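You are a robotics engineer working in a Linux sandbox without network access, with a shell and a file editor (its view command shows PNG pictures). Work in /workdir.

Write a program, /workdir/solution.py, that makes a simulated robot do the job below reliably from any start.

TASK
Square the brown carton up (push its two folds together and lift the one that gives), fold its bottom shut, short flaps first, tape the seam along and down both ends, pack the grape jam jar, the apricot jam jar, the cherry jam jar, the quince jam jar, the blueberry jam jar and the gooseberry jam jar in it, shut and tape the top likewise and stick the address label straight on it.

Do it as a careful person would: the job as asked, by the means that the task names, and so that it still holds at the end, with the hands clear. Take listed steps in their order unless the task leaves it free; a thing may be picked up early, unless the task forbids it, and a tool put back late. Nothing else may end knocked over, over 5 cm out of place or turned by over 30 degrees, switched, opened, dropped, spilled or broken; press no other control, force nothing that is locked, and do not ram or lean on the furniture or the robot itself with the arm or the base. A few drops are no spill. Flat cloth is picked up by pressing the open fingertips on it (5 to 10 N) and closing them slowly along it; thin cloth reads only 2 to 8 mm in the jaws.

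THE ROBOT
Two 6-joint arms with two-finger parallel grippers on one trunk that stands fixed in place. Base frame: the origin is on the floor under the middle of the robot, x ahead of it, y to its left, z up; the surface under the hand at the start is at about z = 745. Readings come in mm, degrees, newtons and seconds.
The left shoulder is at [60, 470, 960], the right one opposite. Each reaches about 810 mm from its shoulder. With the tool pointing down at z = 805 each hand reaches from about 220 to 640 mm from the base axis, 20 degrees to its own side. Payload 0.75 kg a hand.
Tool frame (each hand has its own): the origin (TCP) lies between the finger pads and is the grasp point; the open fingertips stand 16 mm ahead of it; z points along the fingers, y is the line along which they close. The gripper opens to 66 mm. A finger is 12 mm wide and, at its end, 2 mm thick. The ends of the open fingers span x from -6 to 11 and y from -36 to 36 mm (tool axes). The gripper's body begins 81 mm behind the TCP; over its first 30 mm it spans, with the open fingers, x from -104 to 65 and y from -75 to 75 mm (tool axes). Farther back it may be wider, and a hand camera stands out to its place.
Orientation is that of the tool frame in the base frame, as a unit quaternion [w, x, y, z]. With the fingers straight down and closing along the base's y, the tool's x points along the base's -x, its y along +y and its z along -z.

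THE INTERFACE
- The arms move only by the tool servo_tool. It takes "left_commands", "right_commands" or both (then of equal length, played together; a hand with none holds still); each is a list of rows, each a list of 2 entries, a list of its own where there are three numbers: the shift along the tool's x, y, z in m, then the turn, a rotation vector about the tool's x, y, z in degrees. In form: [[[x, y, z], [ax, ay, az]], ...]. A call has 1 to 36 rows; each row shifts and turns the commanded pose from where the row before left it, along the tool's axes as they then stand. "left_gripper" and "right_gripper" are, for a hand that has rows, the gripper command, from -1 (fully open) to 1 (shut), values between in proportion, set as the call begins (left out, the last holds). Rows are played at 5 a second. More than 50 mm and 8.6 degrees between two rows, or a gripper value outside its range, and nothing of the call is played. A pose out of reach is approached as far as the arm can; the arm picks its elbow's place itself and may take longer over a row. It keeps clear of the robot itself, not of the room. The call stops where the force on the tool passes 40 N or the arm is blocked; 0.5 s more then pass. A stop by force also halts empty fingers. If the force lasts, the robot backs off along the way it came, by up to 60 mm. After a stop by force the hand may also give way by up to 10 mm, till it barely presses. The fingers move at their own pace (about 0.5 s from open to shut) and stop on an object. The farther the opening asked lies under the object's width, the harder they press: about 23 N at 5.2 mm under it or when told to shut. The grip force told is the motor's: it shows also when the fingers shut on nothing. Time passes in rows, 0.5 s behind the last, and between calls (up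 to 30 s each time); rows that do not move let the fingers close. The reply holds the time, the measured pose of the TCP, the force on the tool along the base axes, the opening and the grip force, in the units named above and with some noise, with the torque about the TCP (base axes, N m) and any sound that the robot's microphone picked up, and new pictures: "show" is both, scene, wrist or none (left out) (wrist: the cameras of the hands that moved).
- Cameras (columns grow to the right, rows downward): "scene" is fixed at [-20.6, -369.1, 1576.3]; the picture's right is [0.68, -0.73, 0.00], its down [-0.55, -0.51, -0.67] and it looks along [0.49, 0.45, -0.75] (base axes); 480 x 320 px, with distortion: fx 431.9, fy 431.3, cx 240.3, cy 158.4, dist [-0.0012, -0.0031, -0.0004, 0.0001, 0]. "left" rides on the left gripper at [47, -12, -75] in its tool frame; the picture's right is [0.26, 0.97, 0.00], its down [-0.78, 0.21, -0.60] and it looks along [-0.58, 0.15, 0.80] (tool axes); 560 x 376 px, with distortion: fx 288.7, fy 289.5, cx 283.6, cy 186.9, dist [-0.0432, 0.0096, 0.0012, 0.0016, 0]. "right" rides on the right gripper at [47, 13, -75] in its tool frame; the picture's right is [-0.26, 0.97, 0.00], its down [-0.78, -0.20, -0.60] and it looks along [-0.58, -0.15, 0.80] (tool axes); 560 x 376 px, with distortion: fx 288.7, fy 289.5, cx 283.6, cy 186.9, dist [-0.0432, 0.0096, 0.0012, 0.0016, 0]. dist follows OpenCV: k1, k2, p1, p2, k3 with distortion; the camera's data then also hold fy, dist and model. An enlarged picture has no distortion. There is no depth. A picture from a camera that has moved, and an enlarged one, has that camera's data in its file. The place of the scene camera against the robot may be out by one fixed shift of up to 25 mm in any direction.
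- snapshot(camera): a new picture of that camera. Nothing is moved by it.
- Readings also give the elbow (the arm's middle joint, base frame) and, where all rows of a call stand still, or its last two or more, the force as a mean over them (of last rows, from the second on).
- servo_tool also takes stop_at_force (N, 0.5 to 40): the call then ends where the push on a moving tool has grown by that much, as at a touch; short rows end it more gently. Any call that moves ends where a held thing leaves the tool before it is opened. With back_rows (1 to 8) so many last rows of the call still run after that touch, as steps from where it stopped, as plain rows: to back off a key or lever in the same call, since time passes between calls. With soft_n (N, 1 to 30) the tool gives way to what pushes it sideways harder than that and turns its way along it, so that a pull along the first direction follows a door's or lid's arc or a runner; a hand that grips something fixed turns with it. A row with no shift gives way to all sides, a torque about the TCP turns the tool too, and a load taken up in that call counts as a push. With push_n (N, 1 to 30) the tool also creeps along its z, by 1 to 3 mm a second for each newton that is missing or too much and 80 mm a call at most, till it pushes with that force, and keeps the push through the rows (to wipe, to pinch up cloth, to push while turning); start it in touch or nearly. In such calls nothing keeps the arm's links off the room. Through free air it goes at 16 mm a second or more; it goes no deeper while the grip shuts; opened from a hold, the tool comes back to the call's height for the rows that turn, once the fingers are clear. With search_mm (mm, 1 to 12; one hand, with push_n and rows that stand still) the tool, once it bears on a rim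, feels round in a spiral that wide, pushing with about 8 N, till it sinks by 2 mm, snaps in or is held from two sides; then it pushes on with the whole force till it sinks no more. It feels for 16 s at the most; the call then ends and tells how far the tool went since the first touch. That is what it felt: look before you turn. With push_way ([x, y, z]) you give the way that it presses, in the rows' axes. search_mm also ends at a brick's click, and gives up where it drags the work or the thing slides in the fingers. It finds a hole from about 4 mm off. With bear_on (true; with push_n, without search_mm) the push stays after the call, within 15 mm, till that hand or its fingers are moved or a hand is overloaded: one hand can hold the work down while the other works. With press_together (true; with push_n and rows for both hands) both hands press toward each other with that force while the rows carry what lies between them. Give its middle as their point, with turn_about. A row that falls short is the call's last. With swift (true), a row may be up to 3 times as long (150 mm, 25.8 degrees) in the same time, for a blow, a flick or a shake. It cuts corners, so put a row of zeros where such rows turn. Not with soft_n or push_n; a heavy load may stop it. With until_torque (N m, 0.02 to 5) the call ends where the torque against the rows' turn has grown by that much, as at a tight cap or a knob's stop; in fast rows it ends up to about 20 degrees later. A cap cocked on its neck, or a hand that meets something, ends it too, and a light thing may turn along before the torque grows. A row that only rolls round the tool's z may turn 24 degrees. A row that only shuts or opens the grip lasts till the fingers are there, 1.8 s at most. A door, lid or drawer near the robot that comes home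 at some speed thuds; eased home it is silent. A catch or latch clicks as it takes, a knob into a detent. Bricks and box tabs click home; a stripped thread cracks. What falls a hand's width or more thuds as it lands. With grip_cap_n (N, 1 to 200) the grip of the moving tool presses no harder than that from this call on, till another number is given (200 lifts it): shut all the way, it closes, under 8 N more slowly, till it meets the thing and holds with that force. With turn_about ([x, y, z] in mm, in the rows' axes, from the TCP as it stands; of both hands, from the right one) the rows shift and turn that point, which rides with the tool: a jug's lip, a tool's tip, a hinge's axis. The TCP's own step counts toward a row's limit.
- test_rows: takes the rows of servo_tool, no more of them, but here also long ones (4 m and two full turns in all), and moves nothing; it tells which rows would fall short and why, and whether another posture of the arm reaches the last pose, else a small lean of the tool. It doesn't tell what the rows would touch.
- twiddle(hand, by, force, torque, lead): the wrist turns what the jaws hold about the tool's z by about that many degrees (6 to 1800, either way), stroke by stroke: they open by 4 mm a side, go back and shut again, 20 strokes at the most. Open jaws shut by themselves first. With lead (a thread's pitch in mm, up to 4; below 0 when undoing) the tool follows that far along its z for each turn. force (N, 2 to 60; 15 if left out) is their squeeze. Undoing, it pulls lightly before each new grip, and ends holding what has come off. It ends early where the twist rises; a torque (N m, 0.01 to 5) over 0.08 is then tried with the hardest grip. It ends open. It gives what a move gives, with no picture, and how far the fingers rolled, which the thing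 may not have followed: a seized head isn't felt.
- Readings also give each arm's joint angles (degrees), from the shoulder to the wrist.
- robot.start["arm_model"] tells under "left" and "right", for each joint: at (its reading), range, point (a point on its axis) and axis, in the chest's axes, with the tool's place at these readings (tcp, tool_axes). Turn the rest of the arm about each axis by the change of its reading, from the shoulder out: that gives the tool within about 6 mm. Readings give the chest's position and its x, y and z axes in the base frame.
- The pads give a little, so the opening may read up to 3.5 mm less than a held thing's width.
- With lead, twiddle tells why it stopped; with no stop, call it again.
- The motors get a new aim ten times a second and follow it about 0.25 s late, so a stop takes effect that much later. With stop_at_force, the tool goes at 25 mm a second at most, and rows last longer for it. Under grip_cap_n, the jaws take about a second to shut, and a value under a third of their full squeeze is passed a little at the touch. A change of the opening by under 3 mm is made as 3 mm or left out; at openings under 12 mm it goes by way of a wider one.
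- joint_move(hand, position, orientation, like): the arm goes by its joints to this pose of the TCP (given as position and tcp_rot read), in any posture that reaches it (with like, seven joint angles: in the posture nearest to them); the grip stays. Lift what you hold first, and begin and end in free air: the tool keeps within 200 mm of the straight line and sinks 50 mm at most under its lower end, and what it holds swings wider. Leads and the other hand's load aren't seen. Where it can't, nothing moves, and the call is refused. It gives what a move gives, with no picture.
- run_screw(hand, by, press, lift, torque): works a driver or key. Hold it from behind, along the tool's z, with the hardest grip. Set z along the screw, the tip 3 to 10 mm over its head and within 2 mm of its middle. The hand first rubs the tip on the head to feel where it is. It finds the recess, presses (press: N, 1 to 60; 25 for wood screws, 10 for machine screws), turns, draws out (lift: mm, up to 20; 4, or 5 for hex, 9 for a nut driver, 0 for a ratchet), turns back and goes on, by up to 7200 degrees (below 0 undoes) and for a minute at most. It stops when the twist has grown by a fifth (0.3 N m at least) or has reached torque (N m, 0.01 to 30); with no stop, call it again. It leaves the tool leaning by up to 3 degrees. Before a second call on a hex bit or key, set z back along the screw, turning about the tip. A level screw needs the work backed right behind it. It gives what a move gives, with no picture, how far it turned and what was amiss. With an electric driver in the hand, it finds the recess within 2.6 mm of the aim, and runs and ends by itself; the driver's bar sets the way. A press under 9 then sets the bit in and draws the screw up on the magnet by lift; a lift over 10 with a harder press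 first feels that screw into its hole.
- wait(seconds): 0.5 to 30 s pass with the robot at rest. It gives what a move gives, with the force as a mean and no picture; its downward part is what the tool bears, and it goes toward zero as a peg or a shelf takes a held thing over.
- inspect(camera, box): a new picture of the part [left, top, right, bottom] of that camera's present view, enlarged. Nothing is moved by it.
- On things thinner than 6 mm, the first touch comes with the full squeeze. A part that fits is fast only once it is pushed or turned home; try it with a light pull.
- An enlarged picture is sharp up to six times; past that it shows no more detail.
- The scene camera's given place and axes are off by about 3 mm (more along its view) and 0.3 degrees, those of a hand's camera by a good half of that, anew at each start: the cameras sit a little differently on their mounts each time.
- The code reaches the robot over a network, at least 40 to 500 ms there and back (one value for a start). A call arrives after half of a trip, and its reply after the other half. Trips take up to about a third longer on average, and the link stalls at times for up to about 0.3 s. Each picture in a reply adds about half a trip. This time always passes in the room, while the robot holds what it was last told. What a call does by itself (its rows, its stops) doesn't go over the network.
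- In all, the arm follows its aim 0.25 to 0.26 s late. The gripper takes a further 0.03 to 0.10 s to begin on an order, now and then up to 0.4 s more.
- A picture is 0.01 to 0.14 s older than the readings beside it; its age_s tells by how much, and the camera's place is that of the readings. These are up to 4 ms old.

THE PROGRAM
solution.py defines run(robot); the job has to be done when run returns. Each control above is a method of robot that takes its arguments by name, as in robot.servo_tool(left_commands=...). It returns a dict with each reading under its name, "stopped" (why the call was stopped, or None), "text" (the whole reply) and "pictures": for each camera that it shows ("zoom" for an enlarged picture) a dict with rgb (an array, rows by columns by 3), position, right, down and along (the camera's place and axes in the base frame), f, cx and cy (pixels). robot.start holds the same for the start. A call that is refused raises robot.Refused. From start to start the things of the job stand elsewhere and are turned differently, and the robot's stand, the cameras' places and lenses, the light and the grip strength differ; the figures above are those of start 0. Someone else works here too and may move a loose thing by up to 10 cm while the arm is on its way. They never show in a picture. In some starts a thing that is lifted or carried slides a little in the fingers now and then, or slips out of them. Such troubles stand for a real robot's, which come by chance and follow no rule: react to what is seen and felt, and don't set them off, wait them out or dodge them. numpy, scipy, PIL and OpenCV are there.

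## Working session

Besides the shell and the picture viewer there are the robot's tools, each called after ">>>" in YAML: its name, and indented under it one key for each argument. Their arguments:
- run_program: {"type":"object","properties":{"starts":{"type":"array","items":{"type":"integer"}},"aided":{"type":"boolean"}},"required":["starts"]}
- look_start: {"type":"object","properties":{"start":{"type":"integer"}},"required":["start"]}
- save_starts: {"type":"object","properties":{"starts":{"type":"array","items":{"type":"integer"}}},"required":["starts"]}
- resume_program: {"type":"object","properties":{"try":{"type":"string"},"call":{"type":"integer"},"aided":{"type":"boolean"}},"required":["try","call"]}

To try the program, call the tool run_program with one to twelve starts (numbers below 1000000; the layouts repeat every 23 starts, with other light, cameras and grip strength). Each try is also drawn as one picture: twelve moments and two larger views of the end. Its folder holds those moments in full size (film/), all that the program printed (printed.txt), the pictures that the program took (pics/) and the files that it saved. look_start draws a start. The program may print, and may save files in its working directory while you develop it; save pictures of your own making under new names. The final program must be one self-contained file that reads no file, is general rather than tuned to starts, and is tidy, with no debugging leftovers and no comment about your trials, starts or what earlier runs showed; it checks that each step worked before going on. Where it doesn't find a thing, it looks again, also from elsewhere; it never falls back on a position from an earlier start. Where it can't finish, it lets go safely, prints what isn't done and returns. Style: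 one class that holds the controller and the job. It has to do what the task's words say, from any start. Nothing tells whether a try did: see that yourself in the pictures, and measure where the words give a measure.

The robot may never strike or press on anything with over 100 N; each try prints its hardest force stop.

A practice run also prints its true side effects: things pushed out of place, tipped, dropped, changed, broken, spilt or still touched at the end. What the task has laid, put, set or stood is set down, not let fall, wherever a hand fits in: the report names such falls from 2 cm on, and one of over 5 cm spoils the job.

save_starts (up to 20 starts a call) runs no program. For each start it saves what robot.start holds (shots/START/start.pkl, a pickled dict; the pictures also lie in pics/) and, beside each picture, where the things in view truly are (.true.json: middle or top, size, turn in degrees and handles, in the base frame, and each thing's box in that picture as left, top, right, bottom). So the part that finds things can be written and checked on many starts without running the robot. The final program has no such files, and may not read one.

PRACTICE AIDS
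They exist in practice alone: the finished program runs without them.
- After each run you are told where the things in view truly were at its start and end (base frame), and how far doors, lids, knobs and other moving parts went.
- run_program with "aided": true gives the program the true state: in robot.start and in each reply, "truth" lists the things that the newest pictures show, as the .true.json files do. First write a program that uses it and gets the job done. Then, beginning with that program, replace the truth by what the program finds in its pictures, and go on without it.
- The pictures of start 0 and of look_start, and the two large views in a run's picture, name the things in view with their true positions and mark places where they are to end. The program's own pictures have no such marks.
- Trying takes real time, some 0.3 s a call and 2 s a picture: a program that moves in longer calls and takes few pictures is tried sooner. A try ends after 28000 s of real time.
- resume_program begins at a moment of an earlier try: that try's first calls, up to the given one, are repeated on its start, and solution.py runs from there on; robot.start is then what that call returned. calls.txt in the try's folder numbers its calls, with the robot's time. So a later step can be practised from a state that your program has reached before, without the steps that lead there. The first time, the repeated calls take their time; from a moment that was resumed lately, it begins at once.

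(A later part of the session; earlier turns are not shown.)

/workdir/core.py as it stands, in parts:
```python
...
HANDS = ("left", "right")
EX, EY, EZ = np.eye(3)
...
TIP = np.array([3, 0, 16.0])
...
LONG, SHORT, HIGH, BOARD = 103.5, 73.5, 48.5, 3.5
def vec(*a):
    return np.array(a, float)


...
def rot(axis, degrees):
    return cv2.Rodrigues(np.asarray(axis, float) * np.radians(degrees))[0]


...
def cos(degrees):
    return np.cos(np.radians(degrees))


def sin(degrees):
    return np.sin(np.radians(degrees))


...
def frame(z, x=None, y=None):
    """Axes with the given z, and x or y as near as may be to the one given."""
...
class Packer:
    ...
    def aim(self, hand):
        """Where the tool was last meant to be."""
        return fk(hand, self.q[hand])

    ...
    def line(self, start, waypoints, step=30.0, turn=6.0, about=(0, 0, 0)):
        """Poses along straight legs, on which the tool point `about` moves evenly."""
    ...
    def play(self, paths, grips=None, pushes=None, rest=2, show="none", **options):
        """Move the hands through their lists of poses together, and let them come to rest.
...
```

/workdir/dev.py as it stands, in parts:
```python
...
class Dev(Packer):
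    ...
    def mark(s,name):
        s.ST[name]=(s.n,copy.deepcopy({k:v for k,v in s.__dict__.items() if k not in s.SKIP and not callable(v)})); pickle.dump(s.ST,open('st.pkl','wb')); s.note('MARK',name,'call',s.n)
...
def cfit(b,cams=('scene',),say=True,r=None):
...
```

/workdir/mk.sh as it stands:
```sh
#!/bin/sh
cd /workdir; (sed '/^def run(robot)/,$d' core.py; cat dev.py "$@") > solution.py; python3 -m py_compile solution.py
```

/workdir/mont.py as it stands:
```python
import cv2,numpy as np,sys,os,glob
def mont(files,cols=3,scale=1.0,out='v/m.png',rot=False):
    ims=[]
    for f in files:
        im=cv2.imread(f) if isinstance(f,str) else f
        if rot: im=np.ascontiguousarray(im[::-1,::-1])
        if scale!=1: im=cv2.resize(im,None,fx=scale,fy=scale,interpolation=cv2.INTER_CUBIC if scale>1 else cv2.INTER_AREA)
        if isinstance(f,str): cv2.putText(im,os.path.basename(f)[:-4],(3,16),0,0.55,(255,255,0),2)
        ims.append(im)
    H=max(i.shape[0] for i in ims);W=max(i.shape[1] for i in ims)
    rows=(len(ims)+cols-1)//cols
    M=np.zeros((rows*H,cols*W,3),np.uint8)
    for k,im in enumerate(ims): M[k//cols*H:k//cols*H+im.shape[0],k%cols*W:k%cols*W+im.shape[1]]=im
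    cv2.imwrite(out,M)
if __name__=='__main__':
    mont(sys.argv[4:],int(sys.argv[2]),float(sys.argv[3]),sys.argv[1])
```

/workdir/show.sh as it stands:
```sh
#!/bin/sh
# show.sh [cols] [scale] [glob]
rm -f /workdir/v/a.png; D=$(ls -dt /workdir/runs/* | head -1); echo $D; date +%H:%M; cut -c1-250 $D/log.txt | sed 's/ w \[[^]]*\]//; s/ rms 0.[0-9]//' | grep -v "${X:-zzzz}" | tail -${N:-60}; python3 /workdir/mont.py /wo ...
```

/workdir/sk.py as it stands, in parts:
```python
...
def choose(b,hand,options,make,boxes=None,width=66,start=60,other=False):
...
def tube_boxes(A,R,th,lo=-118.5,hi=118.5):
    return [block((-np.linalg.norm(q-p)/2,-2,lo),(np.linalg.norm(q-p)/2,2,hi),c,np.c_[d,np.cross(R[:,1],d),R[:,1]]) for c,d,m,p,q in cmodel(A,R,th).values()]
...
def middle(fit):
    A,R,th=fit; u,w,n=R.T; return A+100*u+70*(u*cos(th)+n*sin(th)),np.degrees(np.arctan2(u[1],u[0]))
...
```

View /workdir/runs/081_start4/film.png

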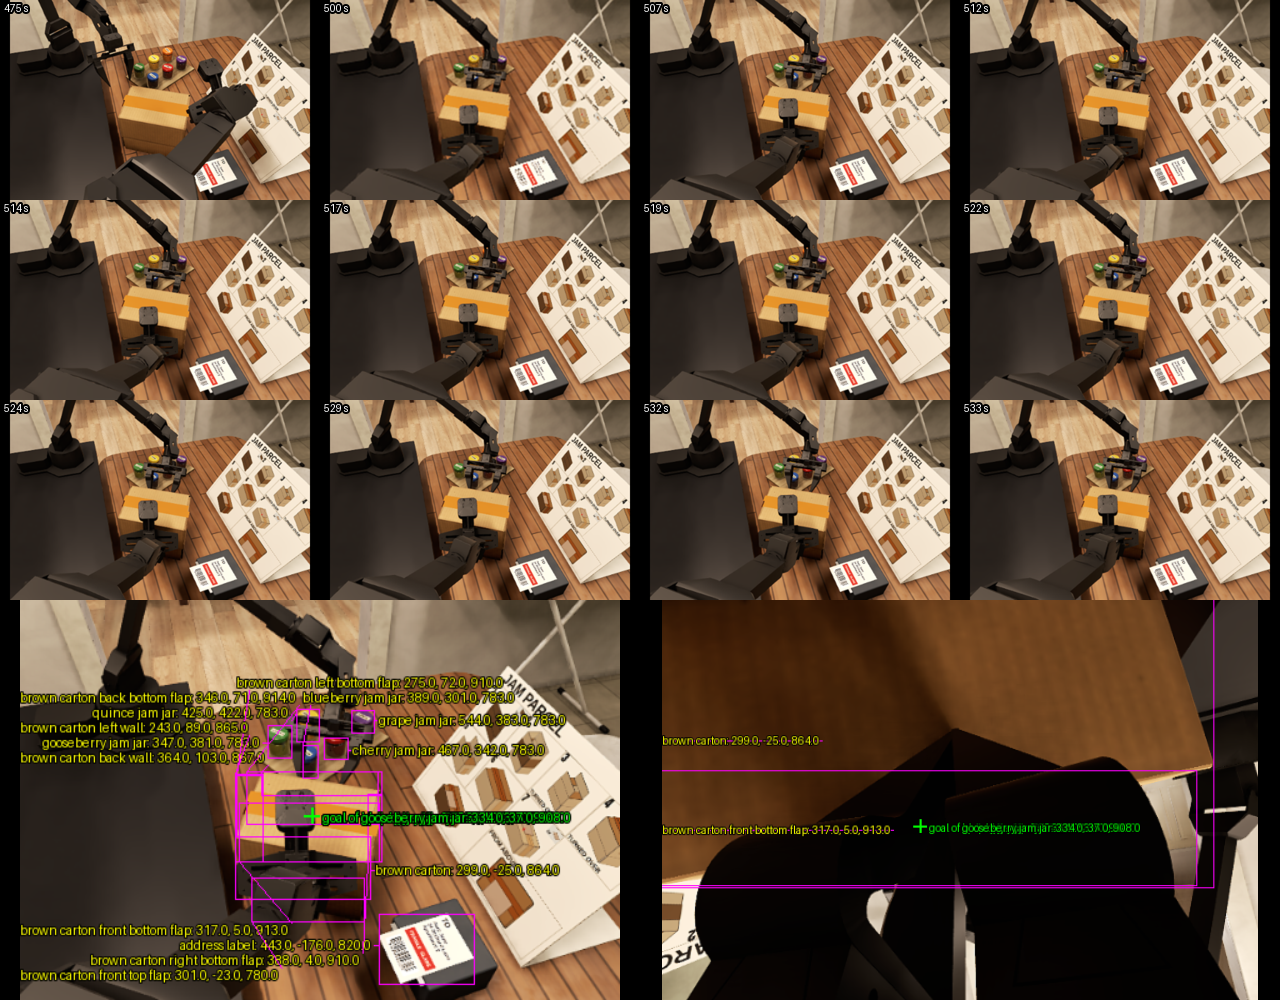

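```bash
cd /workdir
cat > e38.py <<'E'
RESUME=('079_start4','b')
def job(b):
    cfit(b); M,yaw=middle(b.fit); M=M-3.5*EZ; u=rot(EZ,yaw)@EX; v=np.cross(EZ,u); I={'left':u,'right':-u}
    C0=M-56*v+32*EZ; floor=M[2]-118.5; E=vec(129.5,-150.5)
    def C(phi,up=0):
        z=max(E[0]*sin(phi)-E[1]*cos(phi),0); c=C0+v*np.interp(phi,(0,90),(0,110)); c[2]=floor+z+up; return c
    def f(h,phi,up,off,lean,swing,cam):
        P=C(phi,up)-(LONG+off)*I[h]; R=rot(u,swing*(1-phi/45))@frame(I[h]*sin(lean)-EZ*cos(lean),x=cam*v); y=R[:,1]*np.sign(R[:,1]@I[h])
        return P-R@TIP+33*y,R
    o={h:choose(b,h,[(l,s,c) for l in (30,) for s in (30,20) for c in (1,-1)],lambda *o:[f(h,0,40,15,*o)]+[f(h,p,0,0,*o) for p in range(0,91,15)]) for h in HANDS}
    b.extra=tube_boxes(*b.fit)
    for h in HANDS: b.go(h,f(h,0,40,15,*o[h]),f(h,90,0,0,*o[h]))
    def go(L,F,step=12): return cfit(b,r=b.play({h:b.line(b.aim(h),[f(h,*a,*o[h]) for a in L],step) for h in HANDS},{h:66 for h in HANDS},{h:F*I[h] for h in HANDS},show='scene'))
    go([(0,0,8)],0); go([(0,0,0)]*4,8,3); b.mark('a'); go([(p,0,0) for p in (5,10,15)],8)
    if abs(b.fit[1][2,1])>0.995 and not hasattr(b,'dry'): return
    go([(p,3,0) for p in (20,30,40,50)],8); go([(p,0,0) for p in (60,70,80,85,90)],8); go([(90,0,3)]*4,0); go([(90,0,12),(90,50,15)],0); b.mark('b')
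E
./mk.sh sk.py gun.py e38.py; python3 dry.py | head -c 600
```

```text
         ~~~~~^^^
  File "/workdir/solution.py", line 889, in job
RuntimeError: the right hand can't reach its place

choose left 12.0 (30, 30, 1) ; choose right -999.0 (30, 30, 1) ; 
```

>>> resume_program:
  try: "079_start4"
  call: 216
  aided: true

```text
start 4: the program ran to its end; ended at 483 s after 4 calls; force stops 0; side effects: none; picture: runs/082_start4/film.png
truly, at the start (base frame, mm): grape jam jar middle [544.0, 383.0, 783.0], turned 126.0 degrees; brown carton inside top [317.0, -5.0, 818.0], turned 0.0 degrees; apricot jam jar middle [503.0, 463.0, 783.0], turned 104.0 degrees; cherry jam jar middle [467.0, 342.0, 783.0], turned 138.0 degrees; quince jam jar middle [425.0, 422.0, 783.0], turned 113.0 degrees; blueberry jam jar middle [389.0, 301.0, 783.0], turned 118.0 degrees; gooseberry jam jar middle [347.0, 381.0, 783.0], turned 130.0 degrees; address label middle [443.0, -176.0, 820.0], turned -87.0 degrees; brown carton left wall middle [286.0, 37.0, 753.0], turned to 2.0 degrees (shut 90.0, open 0.0); brown carton left bottom flap middle [287.0, -43.0, 753.0], turned to 0.0 degrees (shut 90.0, open 0.0); brown carton left top flap middle [286.0, 116.0, 753.0], turned to 0.0 degrees (shut 90.0, open 0.0); brown carton front bottom flap middle [317.0, -47.0, 747.0], turned to 0.0 degrees (shut 90.0, open 0.0); brown carton front top flap middle [316.0, 121.0, 747.0], turned to 0.0 degrees (shut 90.0, open 0.0); brown carton back wall middle [456.0, 38.0, 756.0], turned to 178.0 degrees (shut 90.0, open 0.0); brown carton back bottom flap middle [457.0, -46.0, 756.0], turned to 0.0 degrees (shut 90.0, open 0.0); brown carton back top flap middle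 [456.0, 121.0, 756.0], turned to 0.0 degrees (shut 90.0, open 0.0)
truly, at the end (base frame, mm): brown carton middle [301.0, -21.0, 864.0], turned -29.0 degrees; grape jam jar middle [544.0, 383.0, 783.0], turned 126.0 degrees; brown carton inside top [336.0, 41.0, 906.0], turned -29.0 degrees; apricot jam jar middle [503.0, 463.0, 783.0], turned 104.0 degrees; cherry jam jar middle [467.0, 342.0, 783.0], turned 138.0 degrees; quince jam jar middle [425.0, 422.0, 783.0], turned 113.0 degrees; blueberry jam jar middle [389.0, 301.0, 783.0], turned 118.0 degrees; gooseberry jam jar middle [347.0, 381.0, 783.0], turned 130.0 degrees; address label middle [443.0, -176.0, 820.0], turned -87.0 degrees; brown carton left bottom flap middle [276.0, 76.0, 908.0], turned to 90.0 degrees (shut 90.0, open 0.0); brown carton right bottom flap middle [391.0, 9.0, 908.0], turned to 90.0 degrees (shut 90.0, open 0.0); brown carton right wall middle [423.0, -6.0, 864.0], turned to 92.6 degrees (shut 90.0, open 0.0); brown carton front bottom flap middle [319.0, 10.0, 912.0], turned to 90.2 degrees (shut 90.0, open 0.0); brown carton left wall middle [244.0, 92.0, 864.0], turned to 92.6 degrees (shut 90.0, open 0.0); brown carton back bottom flap middle [348.0, 76.0, 912.0], turned to 90.3 degrees (shut 90.0, open 0.0); brown carton right top flap middle [422.0, -7.0, 784.0], turned to 0.6 degrees (shut 90.0, open 0.0)
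truly, parts that move: brown carton left wall turns from 90 (shut) to 0 (open) degrees: 2 at the start, 2 to 92.6 on the way, 92.6 at the end; brown carton left bottom flap turns from 90 (shut) to 0 (open) degrees: 0 at the start, 0 to 90 on the way, 90 at the end; brown carton left top flap turns from 90 (shut) to 0 (open) degrees: 0 at the start, 0 to 0 on the way, 0 at the end; brown carton front bottom flap turns from 90 (shut) to 0 (open) degrees: 0 at the start, 0 to 90.2 on the way, 90.2 at the end; brown carton front top flap turns from 90 (shut) to 0 (open) degrees: 0 at the start, 0 to 0 on the way, 0 at the end; brown carton back wall turns from 90 (shut) to 0 (open) degrees: 178 at the start, 87.4 to 178 on the way, 87.4 at the end; brown carton back bottom flap turns from 90 (shut) to 0 (open) degrees: 0 at the start, 0 to 90.3 on the way, 90.3 at the end; brown carton back top flap turns from 90 (shut) to 0 (open) degrees: 0 at the start, 0 to 0 on the way, 0 at the end
EXC
```

```bash
cd /workdir; X="STATE\|swing" N=22 K=8 ./show.sh 4 0.8 '*scene' | cut -c1-150
```

```text
/workdir/runs/082_start4
12:06
   FIT A [214.7  28.9 863.7] u [-29.1   0. ] th 92.5 kb=90 fb=90 lb=90 rb=90 
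choose left 12.0 (30, 30, -1)
choose right -999.0 (30, 30, 1)
Traceback (most recent call last):
  File "solution.py", line 639, in run
    try: job(b)
         ~~~^^^
  File "solution.py", line 889, in job
    for h in HANDS: b.go(h,f(h,0,40,15,*o[h]),f(h,90,0,0,*o[h]))
                    ~~~~^^^^^^^^^^^^^^^^^^^^^^^^^^^^^^^^^^^^^^^^
  File "solution.py", line 441, in go
    raise RuntimeError(f"the {hand} hand can't reach its place")
RuntimeError: the right hand can't reach its place
```

View /workdir/v/a.png

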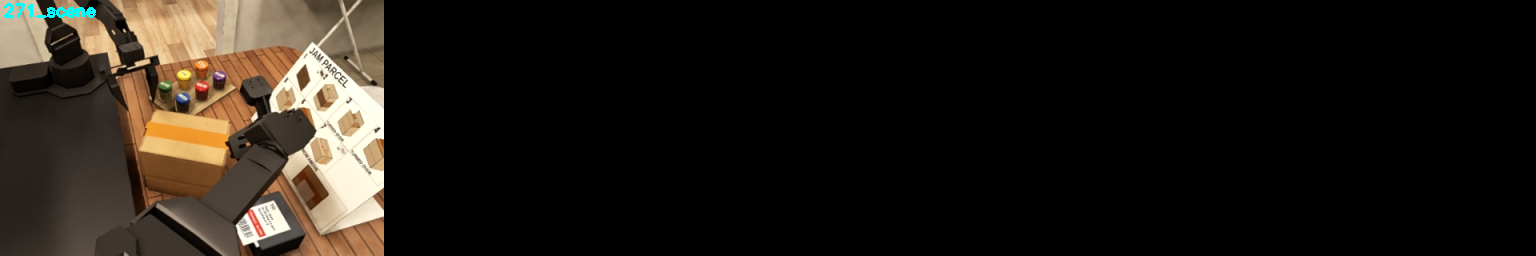

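```bash
cd /workdir && ls && wc -l *.py
```

```text
__pycache__
ana.py
bot.py
cal.pkl
cal1.py
cal2.py
cal3.py
cal4.py
cal5.py
cal6.py
cal7.py
core.py
dev.py
dry.py
e1.py
e10.py
e11.py
e12.py
e13.py
e14.py
e15.py
e16.py
e17.py
e18.py
e19.py
e2.py
e20.py
e21.py
e22.py
e23.py
e24.py
e25.py
e26.py
e27.py
e28.py
e29.py
e3.py
e30.py
e31.py
e32.py
e33.py
e34.py
e35.py
e36.py
e37.py
e38.py
e4.py
e5.py
e6.py
e7.py
e8.py
e9.py
fitk.py
gun.py
kin.py
lay.py
mk.sh
mont.py
mosaic.py
pics
runs
savecal.py
shots
show.sh
sk.py
solution.py
start0
t1.py
t2.py
t3.py
t4.py
t5.py
v
    27 ana.py
   110 bot.py
    47 cal1.py
    24 cal2.py
    46 cal3.py
    43 cal4.py
    25 cal5.py
    17 cal6.py
    25 cal7.py
   566 core.py
   115 dev.py
    29 dry.py
    22 e1.py
    12 e10.py
    34 e11.py
    25 e12.py
    25 e13.py
    18 e14.py
    16 e15.py
    12 e16.py
    20 e17.py
    17 e18.py
    29 e19.py
    25 e2.py
    27 e20.py
    16 e21.py
    17 e22.py
    28 e23.py
    26 e24.py
    24 e25.py
    15 e26.py
    16 e27.py
    22 e28.py
    24 e29.py
     3 e3.py
    19 e30.py
    16 e31.py
    33 e32.py
    16 e33.py
     8 e34.py
     7 e35.py
     4 e36.py
     9 e37.py
    16 e38.py
    22 e4.py
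    28 e5.py
    12 e6.py
     6 e7.py
    23 e8.py
     8 e9.py
    27 fitk.py
    80 gun.py
    45 kin.py
    22 lay.py
    16 mont.py
    23 mosaic.py
     5 savecal.py
   116 sk.py
   893 solution.py
    17 t1.py
    11 t2.py
    26 t3.py
     9 t4.py
     9 t5.py
  3073 total
```

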